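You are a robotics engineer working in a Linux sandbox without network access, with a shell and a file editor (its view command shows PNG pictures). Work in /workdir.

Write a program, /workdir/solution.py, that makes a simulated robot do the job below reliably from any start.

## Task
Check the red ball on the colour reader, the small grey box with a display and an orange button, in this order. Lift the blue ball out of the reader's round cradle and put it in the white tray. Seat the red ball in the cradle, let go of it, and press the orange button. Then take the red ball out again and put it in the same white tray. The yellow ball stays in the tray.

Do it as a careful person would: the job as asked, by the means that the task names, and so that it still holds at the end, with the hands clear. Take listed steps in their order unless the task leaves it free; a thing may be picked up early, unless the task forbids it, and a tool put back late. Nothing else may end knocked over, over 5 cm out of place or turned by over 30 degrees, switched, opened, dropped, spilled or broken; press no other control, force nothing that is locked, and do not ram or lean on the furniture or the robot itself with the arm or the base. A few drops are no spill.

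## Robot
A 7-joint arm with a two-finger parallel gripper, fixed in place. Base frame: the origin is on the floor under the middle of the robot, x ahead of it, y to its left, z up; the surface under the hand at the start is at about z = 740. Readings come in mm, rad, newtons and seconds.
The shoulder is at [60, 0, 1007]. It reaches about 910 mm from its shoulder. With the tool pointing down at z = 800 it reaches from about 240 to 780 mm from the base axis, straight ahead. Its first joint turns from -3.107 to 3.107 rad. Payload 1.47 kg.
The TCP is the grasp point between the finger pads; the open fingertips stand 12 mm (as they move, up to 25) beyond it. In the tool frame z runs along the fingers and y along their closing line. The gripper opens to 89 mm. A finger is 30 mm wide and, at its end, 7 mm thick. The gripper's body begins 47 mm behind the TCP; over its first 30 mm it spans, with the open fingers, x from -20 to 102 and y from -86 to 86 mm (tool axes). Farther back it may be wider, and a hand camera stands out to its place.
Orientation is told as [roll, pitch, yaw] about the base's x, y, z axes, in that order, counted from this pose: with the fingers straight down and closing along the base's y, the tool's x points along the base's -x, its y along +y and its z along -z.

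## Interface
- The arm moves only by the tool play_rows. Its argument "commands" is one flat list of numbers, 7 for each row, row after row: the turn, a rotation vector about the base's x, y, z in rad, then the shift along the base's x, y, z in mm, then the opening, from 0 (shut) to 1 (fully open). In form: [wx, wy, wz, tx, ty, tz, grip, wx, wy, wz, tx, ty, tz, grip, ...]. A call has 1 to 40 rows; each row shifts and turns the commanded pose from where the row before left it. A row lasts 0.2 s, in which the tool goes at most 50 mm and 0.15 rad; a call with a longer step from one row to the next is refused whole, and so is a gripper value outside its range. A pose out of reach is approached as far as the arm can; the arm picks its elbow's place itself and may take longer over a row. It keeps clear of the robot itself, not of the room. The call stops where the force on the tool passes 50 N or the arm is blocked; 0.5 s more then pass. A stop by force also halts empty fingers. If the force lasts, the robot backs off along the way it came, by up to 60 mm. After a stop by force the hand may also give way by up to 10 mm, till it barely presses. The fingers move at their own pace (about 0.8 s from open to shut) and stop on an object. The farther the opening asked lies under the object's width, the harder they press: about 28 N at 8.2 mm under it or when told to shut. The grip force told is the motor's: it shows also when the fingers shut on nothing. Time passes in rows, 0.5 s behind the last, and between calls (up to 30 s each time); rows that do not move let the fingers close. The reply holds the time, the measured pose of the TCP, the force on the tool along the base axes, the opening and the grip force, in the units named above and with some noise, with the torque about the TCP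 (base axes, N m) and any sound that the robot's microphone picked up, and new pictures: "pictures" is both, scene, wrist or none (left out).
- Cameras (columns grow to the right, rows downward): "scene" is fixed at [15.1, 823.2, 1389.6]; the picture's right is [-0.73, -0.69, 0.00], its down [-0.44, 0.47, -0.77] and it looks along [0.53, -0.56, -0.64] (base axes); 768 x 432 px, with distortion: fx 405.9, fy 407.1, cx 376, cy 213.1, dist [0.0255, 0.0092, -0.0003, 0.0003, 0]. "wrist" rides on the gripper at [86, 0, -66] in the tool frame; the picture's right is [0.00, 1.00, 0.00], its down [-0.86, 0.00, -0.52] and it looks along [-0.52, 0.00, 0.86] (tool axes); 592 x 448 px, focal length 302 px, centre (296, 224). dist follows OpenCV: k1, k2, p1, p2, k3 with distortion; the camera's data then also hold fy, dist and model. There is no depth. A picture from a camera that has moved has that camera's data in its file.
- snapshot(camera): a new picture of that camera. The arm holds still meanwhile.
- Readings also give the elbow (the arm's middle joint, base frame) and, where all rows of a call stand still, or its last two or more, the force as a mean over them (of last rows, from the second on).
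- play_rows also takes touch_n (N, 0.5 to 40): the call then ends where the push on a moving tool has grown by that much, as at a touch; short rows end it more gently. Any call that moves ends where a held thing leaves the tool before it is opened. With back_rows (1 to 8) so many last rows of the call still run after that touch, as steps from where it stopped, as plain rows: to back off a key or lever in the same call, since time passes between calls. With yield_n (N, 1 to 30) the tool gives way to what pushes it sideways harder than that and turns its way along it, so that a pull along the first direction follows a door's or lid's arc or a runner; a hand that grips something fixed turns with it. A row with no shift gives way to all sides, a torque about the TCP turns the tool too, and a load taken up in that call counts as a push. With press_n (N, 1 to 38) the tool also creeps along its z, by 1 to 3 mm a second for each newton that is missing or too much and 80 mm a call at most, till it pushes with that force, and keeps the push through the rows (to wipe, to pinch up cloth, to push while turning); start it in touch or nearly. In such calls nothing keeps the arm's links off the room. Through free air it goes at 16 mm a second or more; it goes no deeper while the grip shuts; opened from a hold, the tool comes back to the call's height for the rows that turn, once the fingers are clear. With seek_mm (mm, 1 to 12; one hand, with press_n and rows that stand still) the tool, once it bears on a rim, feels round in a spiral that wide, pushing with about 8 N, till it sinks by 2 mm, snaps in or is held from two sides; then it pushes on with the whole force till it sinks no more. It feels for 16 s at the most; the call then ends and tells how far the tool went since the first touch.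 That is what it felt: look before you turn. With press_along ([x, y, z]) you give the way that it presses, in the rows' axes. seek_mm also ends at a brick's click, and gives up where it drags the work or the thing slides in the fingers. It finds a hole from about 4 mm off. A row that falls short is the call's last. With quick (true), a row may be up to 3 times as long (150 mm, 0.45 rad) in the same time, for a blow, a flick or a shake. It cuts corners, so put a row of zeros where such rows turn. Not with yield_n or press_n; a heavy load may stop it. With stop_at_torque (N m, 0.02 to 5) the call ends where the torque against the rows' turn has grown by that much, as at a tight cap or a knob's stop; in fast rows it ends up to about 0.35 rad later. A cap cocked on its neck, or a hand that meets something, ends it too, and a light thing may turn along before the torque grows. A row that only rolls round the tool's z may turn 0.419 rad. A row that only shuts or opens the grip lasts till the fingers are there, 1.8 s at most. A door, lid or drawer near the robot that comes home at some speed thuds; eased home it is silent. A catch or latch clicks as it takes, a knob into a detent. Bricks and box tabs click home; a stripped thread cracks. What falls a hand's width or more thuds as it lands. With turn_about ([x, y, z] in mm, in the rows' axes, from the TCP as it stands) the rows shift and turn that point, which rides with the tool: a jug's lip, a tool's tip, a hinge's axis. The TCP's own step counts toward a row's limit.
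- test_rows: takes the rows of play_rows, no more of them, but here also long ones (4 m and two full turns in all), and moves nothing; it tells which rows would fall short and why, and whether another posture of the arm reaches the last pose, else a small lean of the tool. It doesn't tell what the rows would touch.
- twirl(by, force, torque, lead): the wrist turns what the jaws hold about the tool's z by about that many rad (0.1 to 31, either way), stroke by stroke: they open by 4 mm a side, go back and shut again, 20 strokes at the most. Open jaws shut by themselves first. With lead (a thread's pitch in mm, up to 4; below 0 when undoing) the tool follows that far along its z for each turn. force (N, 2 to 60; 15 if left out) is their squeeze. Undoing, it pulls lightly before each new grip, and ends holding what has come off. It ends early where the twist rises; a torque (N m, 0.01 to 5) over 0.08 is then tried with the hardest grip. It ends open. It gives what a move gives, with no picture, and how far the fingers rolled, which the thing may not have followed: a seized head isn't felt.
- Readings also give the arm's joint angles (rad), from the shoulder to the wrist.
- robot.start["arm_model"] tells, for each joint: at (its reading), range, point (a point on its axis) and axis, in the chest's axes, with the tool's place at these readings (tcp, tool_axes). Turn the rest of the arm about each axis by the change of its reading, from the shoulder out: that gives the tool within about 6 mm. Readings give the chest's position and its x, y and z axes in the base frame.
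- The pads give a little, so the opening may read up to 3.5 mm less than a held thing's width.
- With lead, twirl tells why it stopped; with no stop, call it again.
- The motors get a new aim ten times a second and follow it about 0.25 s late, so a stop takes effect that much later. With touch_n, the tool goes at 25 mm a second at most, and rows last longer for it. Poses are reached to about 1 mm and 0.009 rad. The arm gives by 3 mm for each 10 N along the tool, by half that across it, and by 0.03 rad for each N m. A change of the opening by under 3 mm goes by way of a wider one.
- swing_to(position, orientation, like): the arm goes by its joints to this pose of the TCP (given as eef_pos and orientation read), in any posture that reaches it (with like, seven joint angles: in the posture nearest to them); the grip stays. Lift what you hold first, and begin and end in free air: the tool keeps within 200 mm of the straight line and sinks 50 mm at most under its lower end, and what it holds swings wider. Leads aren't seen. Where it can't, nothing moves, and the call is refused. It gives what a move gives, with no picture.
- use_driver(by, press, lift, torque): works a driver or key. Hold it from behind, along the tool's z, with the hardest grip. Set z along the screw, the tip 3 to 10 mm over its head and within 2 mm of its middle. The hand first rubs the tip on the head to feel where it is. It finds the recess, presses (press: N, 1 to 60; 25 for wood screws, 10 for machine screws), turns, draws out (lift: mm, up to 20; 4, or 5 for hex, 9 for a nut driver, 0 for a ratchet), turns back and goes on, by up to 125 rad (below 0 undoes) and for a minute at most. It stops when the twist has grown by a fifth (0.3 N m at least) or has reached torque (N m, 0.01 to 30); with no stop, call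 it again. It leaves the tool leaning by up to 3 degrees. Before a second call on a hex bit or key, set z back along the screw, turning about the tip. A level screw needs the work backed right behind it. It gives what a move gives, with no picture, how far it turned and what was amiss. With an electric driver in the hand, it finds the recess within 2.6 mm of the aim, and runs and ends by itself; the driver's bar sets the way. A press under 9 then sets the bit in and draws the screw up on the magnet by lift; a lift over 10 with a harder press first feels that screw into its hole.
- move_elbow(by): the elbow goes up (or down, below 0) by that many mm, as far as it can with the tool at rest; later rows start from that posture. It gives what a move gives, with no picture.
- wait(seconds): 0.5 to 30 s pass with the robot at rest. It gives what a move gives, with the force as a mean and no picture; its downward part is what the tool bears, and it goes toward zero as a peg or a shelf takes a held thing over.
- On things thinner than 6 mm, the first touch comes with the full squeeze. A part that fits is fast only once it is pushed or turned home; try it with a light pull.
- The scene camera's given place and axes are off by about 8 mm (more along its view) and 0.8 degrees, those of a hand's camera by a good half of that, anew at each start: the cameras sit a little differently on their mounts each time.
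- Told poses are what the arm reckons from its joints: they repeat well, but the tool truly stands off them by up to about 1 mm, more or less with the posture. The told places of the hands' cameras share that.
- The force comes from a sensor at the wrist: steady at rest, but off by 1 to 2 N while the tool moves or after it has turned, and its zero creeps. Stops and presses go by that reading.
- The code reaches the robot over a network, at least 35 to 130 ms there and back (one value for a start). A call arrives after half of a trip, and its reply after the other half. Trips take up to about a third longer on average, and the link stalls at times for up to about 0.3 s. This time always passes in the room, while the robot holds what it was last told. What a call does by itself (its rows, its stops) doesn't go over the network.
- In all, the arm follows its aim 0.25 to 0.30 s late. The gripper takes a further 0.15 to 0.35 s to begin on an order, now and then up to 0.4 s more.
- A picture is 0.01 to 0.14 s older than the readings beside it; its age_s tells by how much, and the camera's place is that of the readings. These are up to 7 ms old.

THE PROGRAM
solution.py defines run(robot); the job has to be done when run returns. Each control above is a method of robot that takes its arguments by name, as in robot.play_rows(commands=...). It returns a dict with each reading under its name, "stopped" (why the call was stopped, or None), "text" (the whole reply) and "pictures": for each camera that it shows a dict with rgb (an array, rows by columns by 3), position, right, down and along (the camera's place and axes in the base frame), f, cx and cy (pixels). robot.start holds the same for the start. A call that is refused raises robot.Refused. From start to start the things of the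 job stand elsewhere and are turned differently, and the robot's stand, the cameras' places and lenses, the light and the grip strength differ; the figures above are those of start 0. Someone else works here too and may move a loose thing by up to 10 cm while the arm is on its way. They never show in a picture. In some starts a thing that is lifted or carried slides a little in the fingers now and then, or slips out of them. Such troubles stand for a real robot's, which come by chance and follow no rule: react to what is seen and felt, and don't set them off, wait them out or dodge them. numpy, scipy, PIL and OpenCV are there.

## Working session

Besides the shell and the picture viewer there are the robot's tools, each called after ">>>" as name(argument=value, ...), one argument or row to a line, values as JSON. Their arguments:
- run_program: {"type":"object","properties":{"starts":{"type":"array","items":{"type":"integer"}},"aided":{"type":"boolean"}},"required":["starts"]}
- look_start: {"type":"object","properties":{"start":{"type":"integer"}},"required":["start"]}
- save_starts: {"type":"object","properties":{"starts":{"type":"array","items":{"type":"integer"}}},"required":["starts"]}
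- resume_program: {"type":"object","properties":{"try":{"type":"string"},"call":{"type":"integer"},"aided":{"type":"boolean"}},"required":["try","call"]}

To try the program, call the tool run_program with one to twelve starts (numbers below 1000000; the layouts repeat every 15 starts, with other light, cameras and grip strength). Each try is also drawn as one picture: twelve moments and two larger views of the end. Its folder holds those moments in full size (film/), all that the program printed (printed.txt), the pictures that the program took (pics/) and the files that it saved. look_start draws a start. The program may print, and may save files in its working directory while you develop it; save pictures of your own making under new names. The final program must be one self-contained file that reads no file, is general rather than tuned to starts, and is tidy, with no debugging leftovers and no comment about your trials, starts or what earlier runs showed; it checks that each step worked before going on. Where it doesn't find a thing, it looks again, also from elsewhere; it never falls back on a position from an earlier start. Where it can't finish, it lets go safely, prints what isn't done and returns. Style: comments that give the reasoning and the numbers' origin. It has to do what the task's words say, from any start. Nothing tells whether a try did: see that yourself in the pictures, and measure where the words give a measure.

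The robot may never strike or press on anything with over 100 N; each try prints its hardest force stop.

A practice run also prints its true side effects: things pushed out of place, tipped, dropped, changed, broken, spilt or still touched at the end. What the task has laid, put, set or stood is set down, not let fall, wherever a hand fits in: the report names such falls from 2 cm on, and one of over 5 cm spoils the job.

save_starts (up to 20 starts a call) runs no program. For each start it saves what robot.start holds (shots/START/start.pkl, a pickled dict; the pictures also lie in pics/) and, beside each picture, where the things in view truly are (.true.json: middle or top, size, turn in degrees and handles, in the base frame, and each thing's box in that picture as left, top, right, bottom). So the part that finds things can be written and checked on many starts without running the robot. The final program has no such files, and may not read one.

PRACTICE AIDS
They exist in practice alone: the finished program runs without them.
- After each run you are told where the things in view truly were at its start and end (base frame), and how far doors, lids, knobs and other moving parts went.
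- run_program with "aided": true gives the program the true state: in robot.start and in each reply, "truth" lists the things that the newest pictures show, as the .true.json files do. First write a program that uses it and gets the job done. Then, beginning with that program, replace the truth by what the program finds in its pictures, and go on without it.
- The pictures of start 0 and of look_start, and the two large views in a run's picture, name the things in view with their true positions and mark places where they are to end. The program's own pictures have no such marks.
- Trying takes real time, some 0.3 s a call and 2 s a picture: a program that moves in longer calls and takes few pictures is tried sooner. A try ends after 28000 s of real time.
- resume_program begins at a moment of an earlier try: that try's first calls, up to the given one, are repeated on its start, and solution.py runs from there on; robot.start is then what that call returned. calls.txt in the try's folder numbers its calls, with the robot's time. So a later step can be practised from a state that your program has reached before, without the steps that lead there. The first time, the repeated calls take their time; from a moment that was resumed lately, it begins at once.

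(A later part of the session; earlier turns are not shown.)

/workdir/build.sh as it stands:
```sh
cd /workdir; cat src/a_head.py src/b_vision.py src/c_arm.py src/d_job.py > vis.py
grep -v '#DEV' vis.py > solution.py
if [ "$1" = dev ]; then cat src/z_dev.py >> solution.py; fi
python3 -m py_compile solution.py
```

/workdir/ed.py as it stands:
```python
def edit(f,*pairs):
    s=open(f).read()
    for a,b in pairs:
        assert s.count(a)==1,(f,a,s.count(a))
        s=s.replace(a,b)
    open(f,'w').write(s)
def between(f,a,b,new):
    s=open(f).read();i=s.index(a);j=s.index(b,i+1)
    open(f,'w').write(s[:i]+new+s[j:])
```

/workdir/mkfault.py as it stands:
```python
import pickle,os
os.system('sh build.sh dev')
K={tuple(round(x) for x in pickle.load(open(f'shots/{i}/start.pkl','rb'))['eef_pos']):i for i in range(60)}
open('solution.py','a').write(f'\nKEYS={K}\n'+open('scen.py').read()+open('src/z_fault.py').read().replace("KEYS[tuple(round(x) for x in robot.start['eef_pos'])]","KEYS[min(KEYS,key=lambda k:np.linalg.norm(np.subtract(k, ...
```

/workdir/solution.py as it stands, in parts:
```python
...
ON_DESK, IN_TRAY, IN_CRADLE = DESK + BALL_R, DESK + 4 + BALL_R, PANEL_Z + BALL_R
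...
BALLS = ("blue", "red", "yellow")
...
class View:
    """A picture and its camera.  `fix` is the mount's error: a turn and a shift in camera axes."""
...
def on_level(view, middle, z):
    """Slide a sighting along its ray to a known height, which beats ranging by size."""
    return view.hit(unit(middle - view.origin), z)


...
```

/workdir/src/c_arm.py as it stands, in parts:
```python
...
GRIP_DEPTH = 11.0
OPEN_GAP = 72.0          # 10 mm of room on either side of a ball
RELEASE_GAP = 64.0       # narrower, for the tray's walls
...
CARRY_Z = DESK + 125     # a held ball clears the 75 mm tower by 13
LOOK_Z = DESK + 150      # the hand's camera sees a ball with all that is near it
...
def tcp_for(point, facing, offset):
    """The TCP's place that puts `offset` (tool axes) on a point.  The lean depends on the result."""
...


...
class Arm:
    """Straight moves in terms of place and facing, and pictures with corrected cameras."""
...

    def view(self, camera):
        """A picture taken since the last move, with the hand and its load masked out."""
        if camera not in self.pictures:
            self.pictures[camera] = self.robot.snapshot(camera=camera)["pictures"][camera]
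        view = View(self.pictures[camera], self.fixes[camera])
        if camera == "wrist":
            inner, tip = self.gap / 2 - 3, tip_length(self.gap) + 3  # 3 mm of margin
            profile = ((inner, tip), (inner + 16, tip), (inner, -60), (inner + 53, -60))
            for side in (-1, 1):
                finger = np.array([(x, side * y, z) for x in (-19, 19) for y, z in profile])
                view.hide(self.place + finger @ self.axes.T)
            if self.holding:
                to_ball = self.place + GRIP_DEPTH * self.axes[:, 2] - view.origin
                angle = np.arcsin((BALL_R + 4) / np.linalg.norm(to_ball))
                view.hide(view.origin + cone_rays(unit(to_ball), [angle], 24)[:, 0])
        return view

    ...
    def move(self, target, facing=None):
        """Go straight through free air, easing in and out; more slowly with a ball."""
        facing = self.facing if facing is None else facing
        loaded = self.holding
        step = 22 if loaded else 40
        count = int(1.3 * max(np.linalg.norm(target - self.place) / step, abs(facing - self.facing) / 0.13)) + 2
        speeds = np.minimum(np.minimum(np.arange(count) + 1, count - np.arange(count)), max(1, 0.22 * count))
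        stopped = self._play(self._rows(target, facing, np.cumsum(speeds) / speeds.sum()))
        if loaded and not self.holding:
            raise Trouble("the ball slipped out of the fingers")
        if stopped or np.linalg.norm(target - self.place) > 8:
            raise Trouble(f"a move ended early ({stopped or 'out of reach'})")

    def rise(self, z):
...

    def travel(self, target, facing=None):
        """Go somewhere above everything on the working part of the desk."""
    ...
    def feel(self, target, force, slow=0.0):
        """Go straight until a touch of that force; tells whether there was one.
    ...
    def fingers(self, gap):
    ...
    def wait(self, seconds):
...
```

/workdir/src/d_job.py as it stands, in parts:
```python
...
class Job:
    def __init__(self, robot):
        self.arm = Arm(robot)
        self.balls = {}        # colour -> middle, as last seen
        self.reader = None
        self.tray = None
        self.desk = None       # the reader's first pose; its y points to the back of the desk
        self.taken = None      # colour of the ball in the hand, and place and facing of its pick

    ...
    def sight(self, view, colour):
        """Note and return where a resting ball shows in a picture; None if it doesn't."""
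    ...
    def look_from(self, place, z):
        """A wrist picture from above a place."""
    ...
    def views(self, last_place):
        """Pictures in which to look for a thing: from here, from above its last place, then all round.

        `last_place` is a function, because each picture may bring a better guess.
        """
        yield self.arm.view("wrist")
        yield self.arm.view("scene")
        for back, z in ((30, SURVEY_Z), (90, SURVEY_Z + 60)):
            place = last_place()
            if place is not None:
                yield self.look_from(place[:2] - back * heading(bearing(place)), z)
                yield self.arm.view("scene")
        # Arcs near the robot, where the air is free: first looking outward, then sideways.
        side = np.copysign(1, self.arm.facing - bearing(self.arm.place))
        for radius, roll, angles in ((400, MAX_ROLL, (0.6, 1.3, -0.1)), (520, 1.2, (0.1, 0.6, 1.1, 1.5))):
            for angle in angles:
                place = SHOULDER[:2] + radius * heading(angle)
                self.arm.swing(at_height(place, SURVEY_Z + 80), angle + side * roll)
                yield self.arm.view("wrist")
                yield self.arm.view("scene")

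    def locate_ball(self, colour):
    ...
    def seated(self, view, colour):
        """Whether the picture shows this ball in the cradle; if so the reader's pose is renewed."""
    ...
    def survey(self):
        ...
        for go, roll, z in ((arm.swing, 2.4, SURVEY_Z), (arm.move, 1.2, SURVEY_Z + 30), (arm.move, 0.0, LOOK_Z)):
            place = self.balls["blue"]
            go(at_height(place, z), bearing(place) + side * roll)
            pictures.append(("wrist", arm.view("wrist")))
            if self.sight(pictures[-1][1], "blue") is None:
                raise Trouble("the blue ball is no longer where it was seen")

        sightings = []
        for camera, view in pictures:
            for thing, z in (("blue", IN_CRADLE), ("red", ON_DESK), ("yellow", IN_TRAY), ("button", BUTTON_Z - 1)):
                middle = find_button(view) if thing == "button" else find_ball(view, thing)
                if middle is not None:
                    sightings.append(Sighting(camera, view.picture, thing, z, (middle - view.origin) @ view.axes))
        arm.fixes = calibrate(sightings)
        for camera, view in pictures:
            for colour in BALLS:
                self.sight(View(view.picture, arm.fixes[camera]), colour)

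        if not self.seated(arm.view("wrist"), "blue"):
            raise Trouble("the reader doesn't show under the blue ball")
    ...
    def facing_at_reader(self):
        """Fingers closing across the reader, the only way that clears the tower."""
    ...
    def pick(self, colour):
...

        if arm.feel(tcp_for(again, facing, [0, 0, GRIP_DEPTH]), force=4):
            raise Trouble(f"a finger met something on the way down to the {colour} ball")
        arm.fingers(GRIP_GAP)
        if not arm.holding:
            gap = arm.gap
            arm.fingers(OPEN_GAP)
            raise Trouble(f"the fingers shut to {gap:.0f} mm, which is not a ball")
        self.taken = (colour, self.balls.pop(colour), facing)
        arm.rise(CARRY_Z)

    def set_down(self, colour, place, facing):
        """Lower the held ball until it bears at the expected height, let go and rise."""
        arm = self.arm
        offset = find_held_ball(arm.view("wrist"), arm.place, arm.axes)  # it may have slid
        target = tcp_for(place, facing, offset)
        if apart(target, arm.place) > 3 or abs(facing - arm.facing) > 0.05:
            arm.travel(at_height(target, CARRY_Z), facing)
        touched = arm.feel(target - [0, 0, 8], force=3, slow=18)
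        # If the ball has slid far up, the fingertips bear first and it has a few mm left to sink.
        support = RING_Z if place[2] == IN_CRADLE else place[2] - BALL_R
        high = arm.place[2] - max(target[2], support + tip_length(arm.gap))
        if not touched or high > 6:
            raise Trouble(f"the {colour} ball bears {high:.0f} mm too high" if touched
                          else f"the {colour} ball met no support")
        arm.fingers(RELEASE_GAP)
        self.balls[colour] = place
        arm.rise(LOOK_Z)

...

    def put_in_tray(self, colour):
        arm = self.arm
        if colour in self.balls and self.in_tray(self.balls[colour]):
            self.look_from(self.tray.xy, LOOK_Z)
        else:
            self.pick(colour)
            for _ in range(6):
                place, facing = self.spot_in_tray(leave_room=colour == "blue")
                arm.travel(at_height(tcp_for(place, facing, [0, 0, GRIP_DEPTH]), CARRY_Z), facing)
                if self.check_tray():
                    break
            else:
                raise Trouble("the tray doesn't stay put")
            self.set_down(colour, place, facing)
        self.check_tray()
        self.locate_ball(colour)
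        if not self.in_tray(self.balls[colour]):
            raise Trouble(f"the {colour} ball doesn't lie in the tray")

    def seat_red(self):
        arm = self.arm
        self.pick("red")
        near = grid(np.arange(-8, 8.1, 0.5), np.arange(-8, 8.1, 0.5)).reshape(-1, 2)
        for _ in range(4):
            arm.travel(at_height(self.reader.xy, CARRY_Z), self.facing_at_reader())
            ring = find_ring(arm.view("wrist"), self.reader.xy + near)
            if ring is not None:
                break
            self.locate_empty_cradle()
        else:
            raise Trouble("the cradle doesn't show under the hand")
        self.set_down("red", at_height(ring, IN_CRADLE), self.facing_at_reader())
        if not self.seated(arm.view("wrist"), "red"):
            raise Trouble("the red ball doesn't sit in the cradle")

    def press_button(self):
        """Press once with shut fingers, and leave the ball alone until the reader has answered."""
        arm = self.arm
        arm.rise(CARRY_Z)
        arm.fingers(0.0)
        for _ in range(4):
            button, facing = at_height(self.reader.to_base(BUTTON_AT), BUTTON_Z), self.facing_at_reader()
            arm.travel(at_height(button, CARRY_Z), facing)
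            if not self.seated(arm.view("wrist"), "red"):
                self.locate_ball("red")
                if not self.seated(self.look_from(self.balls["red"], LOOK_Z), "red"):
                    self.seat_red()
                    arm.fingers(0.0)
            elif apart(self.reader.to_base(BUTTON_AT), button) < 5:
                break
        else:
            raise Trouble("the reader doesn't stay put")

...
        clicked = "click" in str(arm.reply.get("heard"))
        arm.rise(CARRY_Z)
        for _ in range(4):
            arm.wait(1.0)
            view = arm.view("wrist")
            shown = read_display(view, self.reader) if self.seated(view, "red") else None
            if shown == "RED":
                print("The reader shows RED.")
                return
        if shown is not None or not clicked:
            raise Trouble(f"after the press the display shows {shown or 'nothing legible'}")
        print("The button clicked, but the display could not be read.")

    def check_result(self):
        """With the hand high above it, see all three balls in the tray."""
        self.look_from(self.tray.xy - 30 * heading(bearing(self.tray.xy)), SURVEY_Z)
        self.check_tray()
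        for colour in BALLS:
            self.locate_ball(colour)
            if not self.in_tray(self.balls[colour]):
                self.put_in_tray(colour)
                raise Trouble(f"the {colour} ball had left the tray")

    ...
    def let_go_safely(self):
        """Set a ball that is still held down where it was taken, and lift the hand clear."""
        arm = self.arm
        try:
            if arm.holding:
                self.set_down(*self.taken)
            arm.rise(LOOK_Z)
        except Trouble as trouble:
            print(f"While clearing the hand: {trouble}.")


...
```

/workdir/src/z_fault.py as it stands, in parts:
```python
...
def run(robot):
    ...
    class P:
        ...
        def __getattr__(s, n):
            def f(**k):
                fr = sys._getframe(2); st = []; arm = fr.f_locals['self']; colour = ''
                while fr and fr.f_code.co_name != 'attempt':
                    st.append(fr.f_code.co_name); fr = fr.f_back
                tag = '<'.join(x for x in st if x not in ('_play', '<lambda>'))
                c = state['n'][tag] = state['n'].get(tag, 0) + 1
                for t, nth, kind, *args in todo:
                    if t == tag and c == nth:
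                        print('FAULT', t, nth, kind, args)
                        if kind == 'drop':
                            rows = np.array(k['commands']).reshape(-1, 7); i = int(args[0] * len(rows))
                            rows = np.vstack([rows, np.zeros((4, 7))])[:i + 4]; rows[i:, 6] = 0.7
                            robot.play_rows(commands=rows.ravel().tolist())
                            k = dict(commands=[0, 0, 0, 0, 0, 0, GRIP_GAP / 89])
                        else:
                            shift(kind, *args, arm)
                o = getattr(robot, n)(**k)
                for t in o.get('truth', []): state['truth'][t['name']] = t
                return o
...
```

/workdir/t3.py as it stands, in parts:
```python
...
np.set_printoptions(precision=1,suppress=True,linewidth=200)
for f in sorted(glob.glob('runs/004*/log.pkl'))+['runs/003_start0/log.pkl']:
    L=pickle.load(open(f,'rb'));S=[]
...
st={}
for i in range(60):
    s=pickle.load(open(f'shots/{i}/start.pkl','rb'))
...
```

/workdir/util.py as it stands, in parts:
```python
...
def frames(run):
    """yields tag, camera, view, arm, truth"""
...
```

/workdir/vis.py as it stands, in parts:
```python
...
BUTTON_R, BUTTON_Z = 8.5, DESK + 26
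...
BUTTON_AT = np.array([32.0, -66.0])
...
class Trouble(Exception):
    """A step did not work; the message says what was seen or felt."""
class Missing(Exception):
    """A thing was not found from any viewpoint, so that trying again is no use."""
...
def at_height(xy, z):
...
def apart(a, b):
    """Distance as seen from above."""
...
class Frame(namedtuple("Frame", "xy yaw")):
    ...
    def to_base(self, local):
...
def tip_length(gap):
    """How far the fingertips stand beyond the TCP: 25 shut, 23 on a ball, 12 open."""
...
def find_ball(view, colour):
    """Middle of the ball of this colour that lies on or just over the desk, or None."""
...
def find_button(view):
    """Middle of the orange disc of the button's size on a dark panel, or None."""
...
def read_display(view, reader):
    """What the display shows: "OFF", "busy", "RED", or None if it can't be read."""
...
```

```bash
cd /workdir && python3 - <<'E'
from util import *
for r,lim in(('012_start17',4),('011_start111',4),('010_start10',4)):
    s,L=pickle.load(open(f'runs/{r}/log.pkl','rb'))
    M=[(i+1,t,o) for i,(t,o,*_) in enumerate(L) if o.get('wrist_force')]
    for k,(i,t,o) in enumerate(M):
        if np.linalg.norm(o['wrist_force'])>lim and 'feel<press' not in t:
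            for i,t,o in M[k-1:k+2]: print(r,i,t[:30],o['time'],o['eef_pos'],o['orientation'],o['wrist_force'],o['wrist_torque'],o['joint angles'][:4])
ims=[]
for t,c,v,a,T in frames('runs/013_start26'):
    if t.split()[0] in('51','54'):
        ims.append(v.rgb);b=find_ball(v,'red');print(t,b,find_button(v),T['red ball']['centre'])
cv2.imwrite('pics/reseat.png',cv2.resize(np.hstack(ims),None,fx=.75,fy=.75)[...,::-1])
E
```

```text
012_start17 1 swing<survey 1.5 [539.8, 259.5, 959.6] [-0.002, -0.002, -0.245] [0.4, -0.9, -0.7] [0.14, 0.07, 0.0] [0.393, 0.258, 0.117, 1.738]
012_start17 3 move<survey 4.8 [521.0, 262.2, 989.8] [0.002, 0.003, -1.423] [0.1, -4.2, -5.0] [0.65, 0.0, -0.03] [0.48, 0.187, 0.038, 1.747]
012_start17 5 move<survey 8.4 [517.5, 257.5, 890.1] [0.002, -0.005, -2.636] [0.5, -6.4, -7.4] [0.97, 0.08, -0.04] [0.564, 0.267, -0.056, 1.932]
012_start17 3 move<survey 4.8 [521.0, 262.2, 989.8] [0.002, 0.003, -1.423] [0.1, -4.2, -5.0] [0.65, 0.0, -0.03] [0.48, 0.187, 0.038, 1.747]
012_start17 5 move<survey 8.4 [517.5, 257.5, 890.1] [0.002, -0.005, -2.636] [0.5, -6.4, -7.4] [0.97, 0.08, -0.04] [0.564, 0.267, -0.056, 1.932]
012_start17 7 move<travel<look_from<survey 11.7 [457.9, 473.3, 960.4] [0.002, 0.003, -2.618] [0.7, -6.4, -6.8] [0.98, 0.09, -0.04] [0.819, 0.524, 0.073, 1.349]
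012_start17 5 move<survey 8.4 [517.5, 257.5, 890.1] [0.002, -0.005, -2.636] [0.5, -6.4, -7.4] [0.97, 0.08, -0.04] [0.564, 0.267, -0.056, 1.932]
012_start17 7 move<travel<look_from<survey 11.7 [457.9, 473.3, 960.4] [0.002, 0.003, -2.618] [0.7, -6.4, -6.8] [0.98, 0.09, -0.04] [0.819, 0.524, 0.073, 1.349]
012_start17 9 fingers<pick<put_in_tray 43.4 [458.5, 473.1, 960.1] [-0.005, 0.004, -2.623] [0.4, -6.4, -7.7] [0.97, 0.05, -0.04] [0.84, 0.52, 0.042, 1.354]
012_start17 7 move<travel<look_from<survey 11.7 [457.9, 473.3, 960.4] [0.002, 0.003, -2.618] [0.7, -6.4, -6.8] [0.98, 0.09, -0.04] [0.819, 0.524, 0.073, 1.349]
012_start17 9 fingers<pick<put_in_tray 43.4 [458.5, 473.1, 960.1] [-0.005, 0.004, -2.623] [0.4, -6.4, -7.7] [0.97, 0.05, -0.04] [0.84, 0.52, 0.042, 1.354]
012_start17 10 move<travel<pick<put_in_tray 45.8 [516.7, 260.0, 890.1] [0.002, -0.007, -2.349] [1.0, -5.6, -7.1] [0.85, 0.16, -0.05] [0.527, 0.267, -0.01, 1.93]
012_start17 9 fingers<pick<put_in_tray 43.4 [458.5, 473.1, 960.1] [-0.005, 0.004, -2.623] [0.4, -6.4, -7.7] [0.97, 0.05, -0.04] [0.84, 0.52, 0.042, 1.354]
012_start17 10 move<travel<pick<put_in_tray 45.8 [516.7, 260.0, 890.1] [0.002, -0.007, -2.349] [1.0, -5.6, -7.1] [0.85, 0.16, -0.05] [0.527, 0.267, -0.01, 1.93]
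012_start17 12 move<pick<put_in_tray 47.2 [516.5, 261.9, 852.3] [-0.003, 0.005, -2.347] [0.2, -5.9, -7.5] [0.9, 0.02, -0.03] [0.574, 0.321, -0.059, 1.977]
012_start17 10 move<travel<pick<put_in_tray 45.8 [516.7, 260.0, 890.1] [0.002, -0.007, -2.349] [1.0, -5.6, -7.1] [0.85, 0.16, -0.05] [0.527, 0.267, -0.01, 1.93]
012_start17 12 move<pick<put_in_tray 47.2 [516.5, 261.9, 852.3] [-0.003, 0.005, -2.347] [0.2, -5.9, -7.5] [0.9, 0.02, -0.03] [0.574, 0.321, -0.059, 1.977]
012_start17 14 feel<pick<put_in_tray 50.1 [516.1, 262.4, 798.5] [0.002, -0.005, -2.347] [0.2, 0.1, 0.7] [-0.01, 0.03, 0.0] [0.572, 0.422, -0.052, 2.002]
012_start17 17 move<travel<put_in_tray 58.2 [409.1, 512.5, 864.7] [0.007, -0.003, -2.663] [-0.1, -0.4, 0.0] [0.06, -0.02, 0.0] [0.944, 0.609, 0.04, 1.489]
012_start17 20 move<travel<put_in_tray 67.9 [377.6, 613.6, 864.6] [-0.004, -0.007, 0.454] [-0.6, 7.3, 8.9] [-1.12, -0.08, 0.03] [0.829, 0.981, 0.543, 0.955]
012_start17 22 feel<set_down<put_in_tray 73.7 [378.8, 615.4, 780.7] [-0.002, 0.0, 0.454] [0.4, -0.7, 0.7] [0.06, 0.04, 0.0] [0.827, 1.087, 0.517, 1.005]
012_start17 26 fingers<pick<seat_red 78.6 [377.8, 614.6, 890.1] [0.016, -0.009, 0.452] [0.2, -0.2, -0.2] [0.02, 0.04, 0.0] [0.826, 0.956, 0.555, 0.929]
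012_start17 27 move<travel<look_from<pick<sea 83.1 [665.8, 142.4, 889.9] [0.002, -0.002, -0.309] [0.7, -2.5, -3.3] [0.38, 0.1, -0.02] [-0.049, 0.616, 0.377, 1.45]
012_start17 29 move<pick<seat_red 84.5 [663.0, 143.7, 829.3] [0.0, -0.002, -0.356] [0.3, -2.7, -3.0] [0.41, 0.05, -0.01] [-0.038, 0.679, 0.353, 1.529]
012_start17 27 move<travel<look_from<pick<sea 83.1 [665.8, 142.4, 889.9] [0.002, -0.002, -0.309] [0.7, -2.5, -3.3] [0.38, 0.1, -0.02] [-0.049, 0.616, 0.377, 1.45]
012_start17 29 move<pick<seat_red 84.5 [663.0, 143.7, 829.3] [0.0, -0.002, -0.356] [0.3, -2.7, -3.0] [0.41, 0.05, -0.01] [-0.038, 0.679, 0.353, 1.529]
012_start17 31 feel<pick<seat_red 117.2 [663.0, 143.2, 776.9] [0.003, -0.002, -0.358] [0.1, 0.4, 0.6] [-0.05, 0.01, 0.0] [-0.042, 0.763, 0.347, 1.553]
012_start17 43 move<rise<pick<seat_red 132.7 [713.1, 222.2, 864.7] [0.0, 0.003, -0.361] [0.1, -0.2, -0.5] [0.03, 0.0, 0.0] [0.141, 0.949, 0.37, 0.956]
012_start17 44 move<travel<seat_red 137.8 [516.7, 261.6, 864.4] [0.0, 0.0, -2.354] [0.9, -4.3, -5.4] [0.66, 0.12, -0.04] [0.429, 0.304, 0.098, 1.962]
012_start17 46 feel<set_down<seat_red 142.5 [516.0, 260.8, 798.7] [0.0, 0.0, -2.351] [-0.1, 0.2, 0.4] [-0.03, -0.03, 0.0] [0.431, 0.419, 0.093, 2.011]
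011_start111 1 swing<survey 3.4 [560.1, 318.1, 960.0] [0.004, 0.0, 1.31] [-0.9, -1.0, 3.2] [0.15, -0.17, 0.01] [0.562, 0.426, 0.003, 1.497]
011_start111 3 move<survey 6.8 [548.3, 293.8, 990.1] [-0.005, 0.001, 2.485] [-1.0, -0.9, 5.2] [0.13, -0.21, 0.02] [0.419, 0.326, 0.148, 1.56]
011_start111 5 move<survey 10.2 [554.2, 293.4, 889.3] [-0.002, -0.004, -2.608] [-1.0, -1.3, 5.6] [0.2, -0.21, 0.02] [0.286, 0.44, 0.293, 1.705]
011_start111 3 move<survey 6.8 [548.3, 293.8, 990.1] [-0.005, 0.001, 2.485] [-1.0, -0.9, 5.2] [0.13, -0.21, 0.02] [0.419, 0.326, 0.148, 1.56]
011_start111 5 move<survey 10.2 [554.2, 293.4, 889.3] [-0.002, -0.004, -2.608] [-1.0, -1.3, 5.6] [0.2, -0.21, 0.02] [0.286, 0.44, 0.293, 1.705]
011_start111 7 move<travel<look_from<survey 13.9 [438.1, 537.9, 961.6] [0.007, 0.005, -2.587] [-0.8, -1.4, 5.2] [0.19, -0.19, 0.03] [0.763, 0.731, 0.351, 1.045]
011_start111 5 move<survey 10.2 [554.2, 293.4, 889.3] [-0.002, -0.004, -2.608] [-1.0, -1.3, 5.6] [0.2, -0.21, 0.02] [0.286, 0.44, 0.293, 1.705]
011_start111 7 move<travel<look_from<survey 13.9 [438.1, 537.9, 961.6] [0.007, 0.005, -2.587] [-0.8, -1.4, 5.2] [0.19, -0.19, 0.03] [0.763, 0.731, 0.351, 1.045]
011_start111 9 fingers<pick<put_in_tray 17.0 [438.1, 537.6, 961.1] [0.007, 0.003, -2.587] [-1.0, -1.1, 5.0] [0.17, -0.21, 0.02] [0.761, 0.731, 0.351, 1.047]
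011_start111 7 move<travel<look_from<survey 13.9 [438.1, 537.9, 961.6] [0.007, 0.005, -2.587] [-0.8, -1.4, 5.2] [0.19, -0.19, 0.03] [0.763, 0.731, 0.351, 1.045]
011_start111 9 fingers<pick<put_in_tray 17.0 [438.1, 537.6, 961.1] [0.007, 0.003, -2.587] [-1.0, -1.1, 5.0] [0.17, -0.21, 0.02] [0.761, 0.731, 0.351, 1.047]
011_start111 10 move<travel<pick<put_in_tray 19.6 [550.7, 299.1, 890.0] [-0.002, 0.002, -2.355] [-1.1, -1.1, 5.2] [0.14, -0.23, 0.02] [0.267, 0.438, 0.33, 1.71]
011_start111 9 fingers<pick<put_in_tray 17.0 [438.1, 537.6, 961.1] [0.007, 0.003, -2.587] [-1.0, -1.1, 5.0] [0.17, -0.21, 0.02] [0.761, 0.731, 0.351, 1.047]
011_start111 10 move<travel<pick<put_in_tray 19.6 [550.7, 299.1, 890.0] [-0.002, 0.002, -2.355] [-1.1, -1.1, 5.2] [0.14, -0.23, 0.02] [0.267, 0.438, 0.33, 1.71]
011_start111 12 move<pick<put_in_tray 21.0 [551.5, 297.4, 851.9] [-0.001, 0.0, -2.347] [-1.0, -1.2, 5.2] [0.18, -0.2, 0.01] [0.271, 0.489, 0.318, 1.751]
011_start111 10 move<travel<pick<put_in_tray 19.6 [550.7, 299.1, 890.0] [-0.002, 0.002, -2.355] [-1.1, -1.1, 5.2] [0.14, -0.23, 0.02] [0.267, 0.438, 0.33, 1.71]
011_start111 12 move<pick<put_in_tray 21.0 [551.5, 297.4, 851.9] [-0.001, 0.0, -2.347] [-1.0, -1.2, 5.2] [0.18, -0.2, 0.01] [0.271, 0.489, 0.318, 1.751]
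011_start111 14 feel<pick<put_in_tray 23.9 [550.6, 296.3, 799.5] [0.0, 0.001, -2.346] [-0.2, -0.1, 0.1] [0.02, -0.03, 0.0] [0.284, 0.569, 0.293, 1.791]
010_start10 1 swing<survey 3.0 [558.5, 315.5, 960.0] [-0.003, 0.003, 1.305] [0.1, 2.3, 2.8] [-0.35, 0.02, 0.01] [0.569, 0.414, -0.005, 1.515]
010_start10 3 move<survey 6.4 [553.0, 288.8, 989.8] [0.005, 0.0, 2.471] [-0.3, 3.6, 3.8] [-0.55, -0.04, 0.02] [0.417, 0.34, 0.138, 1.538]
010_start10 5 move<survey 10.0 [559.8, 296.2, 890.3] [-0.002, -0.004, -2.604] [-0.2, 3.6, 4.0] [-0.56, -0.03, 0.01] [0.29, 0.459, 0.291, 1.672]
010_start10 3 move<survey 6.4 [553.0, 288.8, 989.8] [0.005, 0.0, 2.471] [-0.3, 3.6, 3.8] [-0.55, -0.04, 0.02] [0.417, 0.34, 0.138, 1.538]
010_start10 5 move<survey 10.0 [559.8, 296.2, 890.3] [-0.002, -0.004, -2.604] [-0.2, 3.6, 4.0] [-0.56, -0.03, 0.01] [0.29, 0.459, 0.291, 1.672]
010_start10 7 move<travel<look_from<survey 14.0 [253.2, 437.3, 960.4] [0.0, 0.002, -2.592] [-0.3, 3.2, 4.2] [-0.5, -0.03, 0.01] [0.602, 0.04, 0.56, 2.021]
010_start10 5 move<survey 10.0 [559.8, 296.2, 890.3] [-0.002, -0.004, -2.604] [-0.2, 3.6, 4.0] [-0.56, -0.03, 0.01] [0.29, 0.459, 0.291, 1.672]
010_start10 7 move<travel<look_from<survey 14.0 [253.2, 437.3, 960.4] [0.0, 0.002, -2.592] [-0.3, 3.2, 4.2] [-0.5, -0.03, 0.01] [0.602, 0.04, 0.56, 2.021]
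010_start10 9 fingers<pick<put_in_tray 16.8 [253.6, 437.1, 960.1] [0.0, 0.0, -2.592] [-0.3, 3.5, 3.8] [-0.54, -0.04, 0.01] [0.6, 0.04, 0.56, 2.021]
010_start10 7 move<travel<look_from<survey 14.0 [253.2, 437.3, 960.4] [0.0, 0.002, -2.592] [-0.3, 3.2, 4.2] [-0.5, -0.03, 0.01] [0.602, 0.04, 0.56, 2.021]
010_start10 9 fingers<pick<put_in_tray 16.8 [253.6, 437.1, 960.1] [0.0, 0.0, -2.592] [-0.3, 3.5, 3.8] [-0.54, -0.04, 0.01] [0.6, 0.04, 0.56, 2.021]
010_start10 10 move<travel<pick<put_in_tray 20.0 [551.4, 296.9, 889.8] [0.0, 0.002, -2.354] [-0.4, 3.8, 3.8] [-0.59, -0.04, 0.01] [0.284, 0.435, 0.305, 1.714]
010_start10 9 fingers<pick<put_in_tray 16.8 [253.6, 437.1, 960.1] [0.0, 0.0, -2.592] [-0.3, 3.5, 3.8] [-0.54, -0.04, 0.01] [0.6, 0.04, 0.56, 2.021]
010_start10 10 move<travel<pick<put_in_tray 20.0 [551.4, 296.9, 889.8] [0.0, 0.002, -2.354] [-0.4, 3.8, 3.8] [-0.59, -0.04, 0.01] [0.284, 0.435, 0.305, 1.714]
010_start10 12 move<pick<put_in_tray 21.6 [551.2, 298.0, 852.8] [0.002, 0.002, -2.354] [-0.2, 3.3, 3.9] [-0.52, -0.02, 0.01] [0.291, 0.483, 0.293, 1.752]
010_start10 10 move<travel<pick<put_in_tray 20.0 [551.4, 296.9, 889.8] [0.0, 0.002, -2.354] [-0.4, 3.8, 3.8] [-0.59, -0.04, 0.01] [0.284, 0.435, 0.305, 1.714]
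010_start10 12 move<pick<put_in_tray 21.6 [551.2, 298.0, 852.8] [0.002, 0.002, -2.354] [-0.2, 3.3, 3.9] [-0.52, -0.02, 0.01] [0.291, 0.483, 0.293, 1.752]
010_start10 14 feel<pick<put_in_tray 24.5 [550.5, 297.9, 798.6] [0.002, 0.002, -2.354] [0.1, -0.1, 0.1] [0.03, 0.01, 0.0] [0.305, 0.569, 0.272, 1.789]
51 view<press_button None [709.9 201.1 765. ] [712. 274. 788.]
54 view<look_from<press_button [713.  273.9 790.4] [709.6 200.7 765. ] [712. 274. 788.]
```

View /workdir/pics/reseat.png

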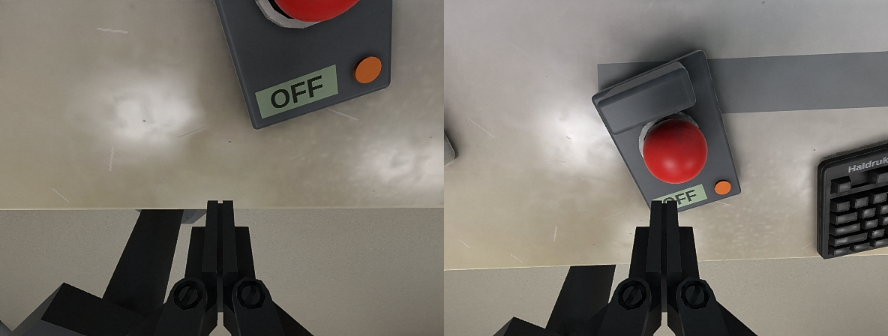

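```bash
cd /workdir && python3 - <<'E'
from ed import *
between('src/d_job.py',"    def press_button","    def check_result",'''    def press_button(self):
        """Press once with shut fingers, and leave the ball alone until the reader has answered."""
        arm = self.arm
        arm.rise(CARRY_Z)
        for _ in range(4):
            button, facing = at_height(self.reader.to_base(BUTTON_AT), BUTTON_Z), self.facing_at_reader()
            arm.fingers(0.0)
            arm.travel(at_height(button, CARRY_Z), facing)
            if not self.seated(arm.view("wrist"), "red"):
                arm.fingers(OPEN_GAP)  # over the ball, shut fingers would hide the display
                self.locate_ball("red")
                if not self.seated(self.look_from(self.balls["red"], LOOK_Z), "red"):
                    self.seat_red()
            elif apart(self.reader.to_base(BUTTON_AT), button) < 5:
                break
        else:
            raise Trouble("the reader doesn't stay put")

        # The button travels 2 mm and clicks at under 6 N; 10 mm allow for the arm's give.
        button = at_height(self.reader.to_base(BUTTON_AT), BUTTON_Z - 10)
        arm.feel(tcp_for(button, facing, [0, 0, tip_length(0)]), force=7, slow=18)
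        clicked = arm.heard("click")
        arm.rise(CARRY_Z)
        clicked |= arm.heard("click")

        # A reading takes about 2 s, during which the display shows three squares.
        for _ in range(4):
            arm.wait(1.0)
            view = arm.view("wrist")
            if not self.seated(view, "red"):
                raise Trouble("after the press the red ball doesn't show in the cradle")
            shown = read_display(view, self.reader)
            if shown == "RED":
                print("The reader shows RED.")
                return
        if shown is not None or not clicked:
            raise Trouble(f"after the press the display shows {shown or 'nothing legible'}")
        print("The button clicked, but the display could not be read.")

''')
edit('src/c_arm.py',("    def view(self, camera):",'''    def heard(self, sound):
        return sound in (self.reply.get("heard") or "")

    def view(self, camera):'''))
s=open('t3.py').read()
s=s[:s.index('for f in sorted')]+s[s.index('st={}'):].replace('range(60)',"sorted(int(x.split('/')[1]) for x in glob.glob('shots/*'))")
open('t10.py','w').write(s)
E
sh build.sh
```

```text
(no output)
```

>>> save_starts(
  starts=[60,61,62,63,64,65,66,67,68,69,70,71,72,73,74,75,76,77,78,79],
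)

```text
shots/60: start.pkl, pics/000_scene.true.json, pics/000_wrist.true.json
shots/61: start.pkl, pics/000_scene.true.json, pics/000_wrist.true.json
shots/62: start.pkl, pics/000_scene.true.json, pics/000_wrist.true.json
shots/63: start.pkl, pics/000_scene.true.json, pics/000_wrist.true.json
shots/64: start.pkl, pics/000_scene.true.json, pics/000_wrist.true.json
shots/65: start.pkl, pics/000_scene.true.json, pics/000_wrist.true.json
shots/66: start.pkl, pics/000_scene.true.json, pics/000_wrist.true.json
shots/67: start.pkl, pics/000_scene.true.json, pics/000_wrist.true.json
shots/68: start.pkl, pics/000_scene.true.json, pics/000_wrist.true.json
shots/69: start.pkl, pics/000_scene.true.json, pics/000_wrist.true.json
shots/70: start.pkl, pics/000_scene.true.json, pics/000_wrist.true.json
shots/71: start.pkl, pics/000_scene.true.json, pics/000_wrist.true.json
shots/72: start.pkl, pics/000_scene.true.json, pics/000_wrist.true.json
shots/73: start.pkl, pics/000_scene.true.json, pics/000_wrist.true.json
shots/74: start.pkl, pics/000_scene.true.json, pics/000_wrist.true.json
shots/75: start.pkl, pics/000_scene.true.json, pics/000_wrist.true.json
shots/76: start.pkl, pics/000_scene.true.json, pics/000_wrist.true.json
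shots/77: start.pkl, pics/000_scene.true.json, pics/000_wrist.true.json
shots/78: start.pkl, pics/000_scene.true.json, pics/000_wrist.true.json
shots/79: start.pkl, pics/000_scene.true.json, pics/000_wrist.true.json
```

>>> save_starts(
  starts=[80,81,82,83,84,85,86,87,88,89,90,91,92,93,94,95,96,97,98,99],
)

```text
shots/80: start.pkl, pics/000_scene.true.json, pics/000_wrist.true.json
shots/81: start.pkl, pics/000_scene.true.json, pics/000_wrist.true.json
shots/82: start.pkl, pics/000_scene.true.json, pics/000_wrist.true.json
shots/83: start.pkl, pics/000_scene.true.json, pics/000_wrist.true.json
shots/84: start.pkl, pics/000_scene.true.json, pics/000_wrist.true.json
shots/85: start.pkl, pics/000_scene.true.json, pics/000_wrist.true.json
shots/86: start.pkl, pics/000_scene.true.json, pics/000_wrist.true.json
shots/87: start.pkl, pics/000_scene.true.json, pics/000_wrist.true.json
shots/88: start.pkl, pics/000_scene.true.json, pics/000_wrist.true.json
shots/89: start.pkl, pics/000_scene.true.json, pics/000_wrist.true.json
shots/90: start.pkl, pics/000_scene.true.json, pics/000_wrist.true.json
shots/91: start.pkl, pics/000_scene.true.json, pics/000_wrist.true.json
shots/92: start.pkl, pics/000_scene.true.json, pics/000_wrist.true.json
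shots/93: start.pkl, pics/000_scene.true.json, pics/000_wrist.true.json
shots/94: start.pkl, pics/000_scene.true.json, pics/000_wrist.true.json
shots/95: start.pkl, pics/000_scene.true.json, pics/000_wrist.true.json
shots/96: start.pkl, pics/000_scene.true.json, pics/000_wrist.true.json
shots/97: start.pkl, pics/000_scene.true.json, pics/000_wrist.true.json
shots/98: start.pkl, pics/000_scene.true.json, pics/000_wrist.true.json
shots/99: start.pkl, pics/000_scene.true.json, pics/000_wrist.true.json
```

```bash
cd /workdir && time python3 t10.py 2>&1 | cut -c1-260
```

```text
('scene', 'blue', 'ok') 100 
('scene', 'button', 'miss') 11 [5, 11, 16, 18, 38, 60, 65, 66, 68, 76, 81]
('scene', 'button', 'ok') 89 
('scene', 'red', 'ok') 100 
('scene', 'tray', 'miss') 61 [1, 3, 4, 7, 9, 10, 11, 15, 17, 20, 22, 23, 24, 25, 27, 28, 29, 30, 32, 33, 35, 42, 43, 44, 46, 47, 48, 50, 51, 52, 55, 58, 59, 60, 62, 63, 64, 65, 68, 69, 71, 72, 75, 76, 78, 79, 80, 82, 83, 84, 85, 86, 87, 88, 89, 90, 93, 95, 96,
('scene', 'tray', 'ok') 38 
('scene', 'yellow', 'miss') 1 [13]
('scene', 'yellow', 'ok') 99 
('wrist', 'blue', 'ok') 92 
('wrist', 'blue', 'out') 8 
('wrist', 'button', 'miss') 3 [9, 14, 40]
('wrist', 'button', 'ok') 91 
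('wrist', 'button', 'out') 6 
('wrist', 'red', 'ok') 92 
('wrist', 'red', 'out') 8 
('wrist', 'tray', 'miss') 19 [0, 9, 13, 15, 17, 18, 19, 30, 31, 41, 43, 47, 59, 61, 63, 75, 77, 86, 91]
('wrist', 'tray', 'ok') 36 
('wrist', 'yellow', 'ok') 55 
('wrist', 'yellow', 'out') 45 
real	3m37.569s
user	3m34.004s
sys	0m2.810s
```

```bash
cd /workdir && python3 - <<'E'
from util import *
o=[]
for run in sorted(glob.glob('runs/01[0-3]*')):
    P=[]
    for t,c,v,a,T in frames(run):
        P.append(on_level(v,find_ball(v,'blue'),IN_CRADLE))
        if len(P)==3: break
    o.append(round(float(apart(P,P[-1]).max()),1))
print(o)
E
python3 - <<'E'
import sys;sys.path.insert(0,'/workdir')
import os;os.chdir('/workdir')
from ed import *
f='src/d_job.py'
edit(f,
("""        for camera, view in pictures:
            for colour in BALLS:
                self.sight(View(view.picture, arm.fixes[camera]), colour)
""","""        corrected = [View(view.picture, arm.fixes[camera]) for camera, view in pictures]
        places = {colour: [self.sight(view, colour) for view in corrected] for colour in BALLS}
        # With the mount's error removed, the three wrist angles agree to about 1 mm.
        if any(place is None or apart(place, self.balls["blue"]) > 4 for place in places["blue"][-3:]):
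            raise Trouble("the calibration pictures disagree on the blue ball's place")
"""),
("""        self.taken = None      # colour of the ball in the hand, and place and facing of its pick""",
"""        self.taken = None      # place and facing at which the ball in the hand was picked"""),
("self.taken = (colour, self.balls.pop(colour), facing)","self.taken = (self.balls.pop(colour), facing)"),
("""                self.set_down(*self.taken)
""","""                place, facing = self.taken
                lowest = tcp_for(at_height(place, ON_DESK - 12), facing, [0, 0, GRIP_DEPTH])
                arm.travel(at_height(lowest, CARRY_Z), facing)
                arm.feel(lowest, force=3, slow=45)  # slowly from 11 mm over the cradle on
                arm.fingers(RELEASE_GAP)
"""),
("""        # Arcs near the robot, where the air is free: first looking outward, then sideways.""",
"""        # Arcs over the desk's near edge, where the air is free: first looking outward, then sideways."""),
("""    def put_in_tray(self, colour):
        arm = self.arm
""","""    def put_in_tray(self, colour):
        \"\"\"Set a ball down on a free spot of the tray, unless an earlier attempt has left it there.\"\"\"
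        arm = self.arm
"""),
("""    def seat_red(self):
        arm = self.arm
""","""    def seat_red(self):
        \"\"\"Lower the red ball into the ring as seen from right above it, and let go.\"\"\"
        arm = self.arm
"""),
("""        touched = arm.feel(target - [0, 0, 8], force=3, slow=18)
""","""        touched = arm.feel(target - [0, 0, 8], force=3, slow=18)  # just over the sensor's 2 N of error
"""),
)
edit('src/c_arm.py',("        step = 22 if loaded else 40\n","        step = 22 if loaded else 40  # mm a row, of the 50 allowed; the ramps take 1.3 times as many rows\n"))
E
cd /workdir && sh build.sh && python3 -m pyflakes solution.py; awk 'length>120' solution.py; grep -n -i -E "dev|start [0-9]|trial|debug|truth|open\(" solution.py; wc -l solution.py
python3 - <<'E'
import sys;sys.path.insert(0,'/workdir')
import numpy as np
# longest row that Arm.move can make, relative to its nominal step
w=0
for d in np.arange(1,1500,3.):
    count=int(1.3*d/40)+2
    s=np.minimum(np.minimum(np.arange(count)+1,count-np.arange(count)),max(1,.22*count));w=max(w,d*s.max()/s.sum())
print('longest row',w)
E
```

```text
[0.3, 0.2, 0.3, 0.3, 0.4, 0.1, 0.5, 0.3, 0.3, 0.5, 0.5, 0.3, 0.4, 0.4, 0.3, 0.3, 0.7, 0.5, 0.9, 0.8, 0.4, 0.6, 0.7, 79.5, 0.6, 0.2, 0.3]
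1071 solution.py
longest row 37.598125976054135
python3.13: No module named pyflakes
```

```bash
cd /workdir && python3 - <<'E'
from ed import *
edit('src/z_fault.py',("                        if kind == 'drop':","                        if kind == 'missing':\n                            raise Missing('injected')\n                        if kind == 'drop':"))
E
cat > scen.py <<'E'
SCEN={
 39:[('move<survey',2,'reader',[10,15],-0.1),('fingers<press_button',1,'reader',[-20,80],0.3)],
 43:[('move<travel<put_in_tray',2,'drop',0.0),('feel<set_down<put_in_tray',2,'missing')],
}
E
python3 mkfault.py
```

```text
(no output)
```

>>> run_program(
  starts=[39,43],
  aided=true,
)

```text
start 39: the program ran to its end; ended at 163 s after 99 calls; force stops 0; side effects: reader was pushed out of place; picture: runs/016_start39/film.png
truly, at the start (base frame, mm): blue ball middle [551.0, 368.0, 788.0], turned -45.0 degrees; balls tray top [335.0, 481.0, 743.0], turned 117.0 degrees; red ball middle [699.0, 249.0, 766.0], turned -45.0 degrees; colour reader cradle top [551.0, 368.0, 762.0], turned -45.0 degrees; read button middle [527.0, 299.0, 764.0], slid to -0.0 (shut 0.0, open 2.0); yellow ball middle [289.0, 532.0, 770.0], turned 117.0 degrees; balls tray middle [335.0, 481.0, 757.0], turned 117.0 degrees
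truly, at the end (base frame, mm): blue ball middle [340.0, 490.0, 770.0], turned -89.0 degrees; balls tray top [335.0, 481.0, 743.0], turned 117.0 degrees; red ball middle [361.0, 429.0, 770.0], turned 65.0 degrees; colour reader cradle top [624.0, 443.0, 762.0], turned -33.0 degrees; read button middle [616.0, 370.0, 764.0], slid to -0.0 (shut 0.0, open 2.0); yellow ball middle [289.0, 532.0, 770.0], turned 117.0 degrees; balls tray middle [335.0, 481.0, 757.0], turned 117.0 degrees; colour reader middle [618.0, 432.0, 777.0], turned -33.0 degrees
truly, parts that move: read button slides from 0 (shut) to 2 (open) mm: -0 at the start, -0 to 1.7 on the way, -0 at the end; spare mouse second button slides from 0 (shut) to 1 (open) mm: -0 at the start, -0 to -0 on the way, -0 at the end; spare mouse wheel turns from 0 (shut) to 360 (open) degrees: -0 at the start, -0 to -0 on the way, -0 at the end; main keyboard escape key slides from 0 (shut) to 4 (open) mm: -0 at the start, -0 to -0 on the way, -0 at the end; spare mouse main button slides from 0 (shut) to 1 (open) mm: -0 at the start, -0 to -0 on the way, -0 at the end; main keyboard grave key slides from 0 (shut) to 4 (open) mm: -0 at the start, -0 to -0 on the way, -0 at the end; main keyboard tab key slides from 0 (shut) to 4 (open) mm: -0 at the start, -0 to -0 on the way, -0 at the end; main keyboard digit one key slides from 0 (shut) to 4 (open) mm: -0 at the start, -0 to -0 on the way, -0 at the end
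FAULT move<survey 2 reader [[10, 15], -0.1]
Trying again: the calibration pictures disagree on the blue ball's place.
FAULT fingers<press_button 1 reader [[-20, 80], 0.3]
The reader shows RED.
Done: the red ball was checked and lies in the tray with the blue and the yellow one.

start 43: the program ran to its end; ended at 109 s after 78 calls; force stops 0; side effects: red ball on the floor; picture: runs/016_start43/film.png
truly, at the start (base frame, mm): blue ball middle [516.0, 262.0, 788.0], turned -45.0 degrees; balls tray top [369.0, 464.0, 743.0], turned -124.0 degrees; red ball middle [663.0, 143.0, 766.0], turned -45.0 degrees; colour reader cradle top [516.0, 262.0, 762.0], turned -45.0 degrees; read button middle [492.0, 193.0, 764.0], slid to -0.0 (shut 0.0, open 2.0); colour reader middle [507.0, 253.0, 777.0], turned -45.0 degrees; yellow ball middle [347.0, 399.0, 770.0], turned -124.0 degrees; balls tray middle [369.0, 464.0, 757.0], turned -124.0 degrees; spare mouse second button middle [711.0, 414.0, 764.0], slid to -0.0 (shut 0.0, open 1.0); spare mouse middle [699.0, 443.0, 758.0], turned -129.0 degrees; spare mouse wheel middle [721.0, 425.0, 764.0], turned to -0.0 degrees (shut 0.0, open 360.0); programming lead square plug middle [737.0, 348.0, 745.0], turned 138.0 degrees; spare monitor screen middle [750.0, 514.0, 1083.0], turned to -0.0 degrees (shut 0.0, open 14.0); spare mouse main button middle [730.0, 437.0, 764.0], slid to -0.0 (shut 0.0, open 1.0); main keyboard escape key middle [688.0, 68.0, 757.0], slid to -0.0 (shut 0.0, open 4.0); main keyboard grave key middle [676.0, 45.0, 757.0], slid to -0.0 (shut 0.0, open 4.0)
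truly, at the end (base frame, mm): blue ball middle [361.0, 460.0, 770.0], turned 15.0 degrees; balls tray top [369.0, 464.0, 743.0], turned -124.0 degrees; red ball middle [465.0, -694.0, 26.0], turned -149.0 degrees; colour reader cradle top [516.0, 262.0, 762.0], turned -45.0 degrees; read button middle [492.0, 193.0, 764.0], slid to -0.0 (shut 0.0, open 2.0); yellow ball middle [347.0, 399.0, 770.0], turned -124.0 degrees; balls tray middle [369.0, 464.0, 757.0], turned -124.0 degrees; link lead second plug middle [244.0, 759.0, 744.0], turned -152.0 degrees
truly, parts that move: read button slides from 0 (shut) to 2 (open) mm: -0 at the start, -0 to 1.5 on the way, -0 at the end; spare mouse second button slides from 0 (shut) to 1 (open) mm: -0 at the start, -0 to -0 on the way, -0 at the end; spare mouse wheel turns from 0 (shut) to 360 (open) degrees: -0 at the start, -0 to -0 on the way, -0 at the end; spare monitor screen turns from 0 (shut) to 14 (open) degrees: -0 at the start, -0 to -0 on the way, -0 at the end; spare mouse main button slides from 0 (shut) to 1 (open) mm: -0 at the start, -0 to -0 on the way, -0 at the end; main keyboard escape key slides from 0 (shut) to 4 (open) mm: -0 at the start, -0 to -0 on the way, -0 at the end; main keyboard grave key slides from 0 (shut) to 4 (open) mm: -0 at the start, -0 to -0 on the way, -0 at the end; main keyboard tab key slides from 0 (shut) to 4 (open) mm: -0 at the start, -0 to -0 on the way, -0 at the end
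The reader shows RED.
FAULT move<travel<put_in_tray 2 drop [0.0]
Trying again: the ball slipped out of the fingers.
Stopped: the red ball is nowhere to be seen. Not done: put the red ball in the tray; see all three balls in the tray.
```

```bash
cd /workdir && sh build.sh && cp solution.py final_v1.py && tail -5 solution.py
```

```text
        except (Trouble, Missing) as reason:
            job.let_go_safely()
            print(f"Stopped: {reason}. Not done: " + "; ".join(name for name, _ in steps[index:]) + ".")
            return
    print("Done: the red ball was checked and lies in the tray with the blue and the yellow one.")
```

```bash
cd /workdir && echo "SCEN={39:[('feel<set_down<put_in_tray',1,'missing')]}" > scen.py && python3 mkfault.py
```

```text
(no output)
```

>>> run_program(
  starts=[39],
  aided=true,
)

```text
start 39: the program ran to its end; ended at 42 s after 22 calls; force stops 0; side effects: none; picture: runs/017_start39/film.png
truly, at the start (base frame, mm): blue ball middle [551.0, 368.0, 788.0], turned -45.0 degrees; balls tray top [335.0, 481.0, 743.0], turned 117.0 degrees; red ball middle [699.0, 249.0, 766.0], turned -45.0 degrees; colour reader cradle top [551.0, 368.0, 762.0], turned -45.0 degrees; read button middle [527.0, 299.0, 764.0], slid to -0.0 (shut 0.0, open 2.0); yellow ball middle [289.0, 532.0, 770.0], turned 117.0 degrees; balls tray middle [335.0, 481.0, 757.0], turned 117.0 degrees
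truly, at the end (base frame, mm): blue ball middle [551.0, 370.0, 788.0], turned -45.0 degrees; balls tray top [335.0, 481.0, 743.0], turned 117.0 degrees; red ball middle [699.0, 249.0, 766.0], turned -45.0 degrees; colour reader cradle top [551.0, 368.0, 762.0], turned -45.0 degrees; read button middle [527.0, 299.0, 764.0], slid to -0.0 (shut 0.0, open 2.0); colour reader middle [543.0, 359.0, 777.0], turned -45.0 degrees; programming lead square plug middle [772.0, 454.0, 745.0], turned 138.0 degrees; spare mouse second button middle [747.0, 520.0, 764.0], slid to -0.0 (shut 0.0, open 1.0); balls tray middle [335.0, 481.0, 757.0], turned 117.0 degrees; spare mouse wheel middle [756.0, 531.0, 764.0], turned to -0.0 degrees (shut 0.0, open 360.0); spare mouse middle [735.0, 549.0, 758.0], turned -129.0 degrees; main keyboard escape key middle [724.0, 174.0, 757.0], slid to -0.0 (shut 0.0, open 4.0); main keyboard grave key middle [711.0, 151.0, 757.0], slid to -0.0 (shut 0.0, open 4.0); spare mouse main button middle [765.0, 543.0, 764.0], slid to -0.0 (shut 0.0, open 1.0); main keyboard tab key middle [706.0, 132.0, 757.0], slid to -0.0 (shut 0.0, open 4.0); sensor cable plug middle [820.0, 435.0, 743.0], turned 55.0 degrees
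truly, parts that move: read button slides from 0 (shut) to 2 (open) mm: -0 at the start, -0 to -0 on the way, -0 at the end; spare mouse second button slides from 0 (shut) to 1 (open) mm: -0 at the start, -0 to -0 on the way, -0 at the end; spare mouse wheel turns from 0 (shut) to 360 (open) degrees: -0 at the start, -0 to -0 on the way, -0 at the end; main keyboard escape key slides from 0 (shut) to 4 (open) mm: -0 at the start, -0 to -0 on the way, -0 at the end; spare mouse main button slides from 0 (shut) to 1 (open) mm: -0 at the start, -0 to -0 on the way, -0 at the end; main keyboard grave key slides from 0 (shut) to 4 (open) mm: -0 at the start, -0 to -0 on the way, -0 at the end; main keyboard tab key slides from 0 (shut) to 4 (open) mm: -0 at the start, -0 to -0 on the way, -0 at the end; main keyboard digit one key slides from 0 (shut) to 4 (open) mm: -0 at the start, -0 to -0 on the way, -0 at the end
FAULT feel<set_down<put_in_tray 1 missing []
Stopped: injected. Not done: put the blue ball in the tray; seat the red ball in the cradle; press the orange button; put the red ball in the tray; see all three balls in the tray.
```

```bash
cd /workdir && sh build.sh && cmp solution.py final_v1.py && echo clean build in place
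```

```text
clean build in place
```

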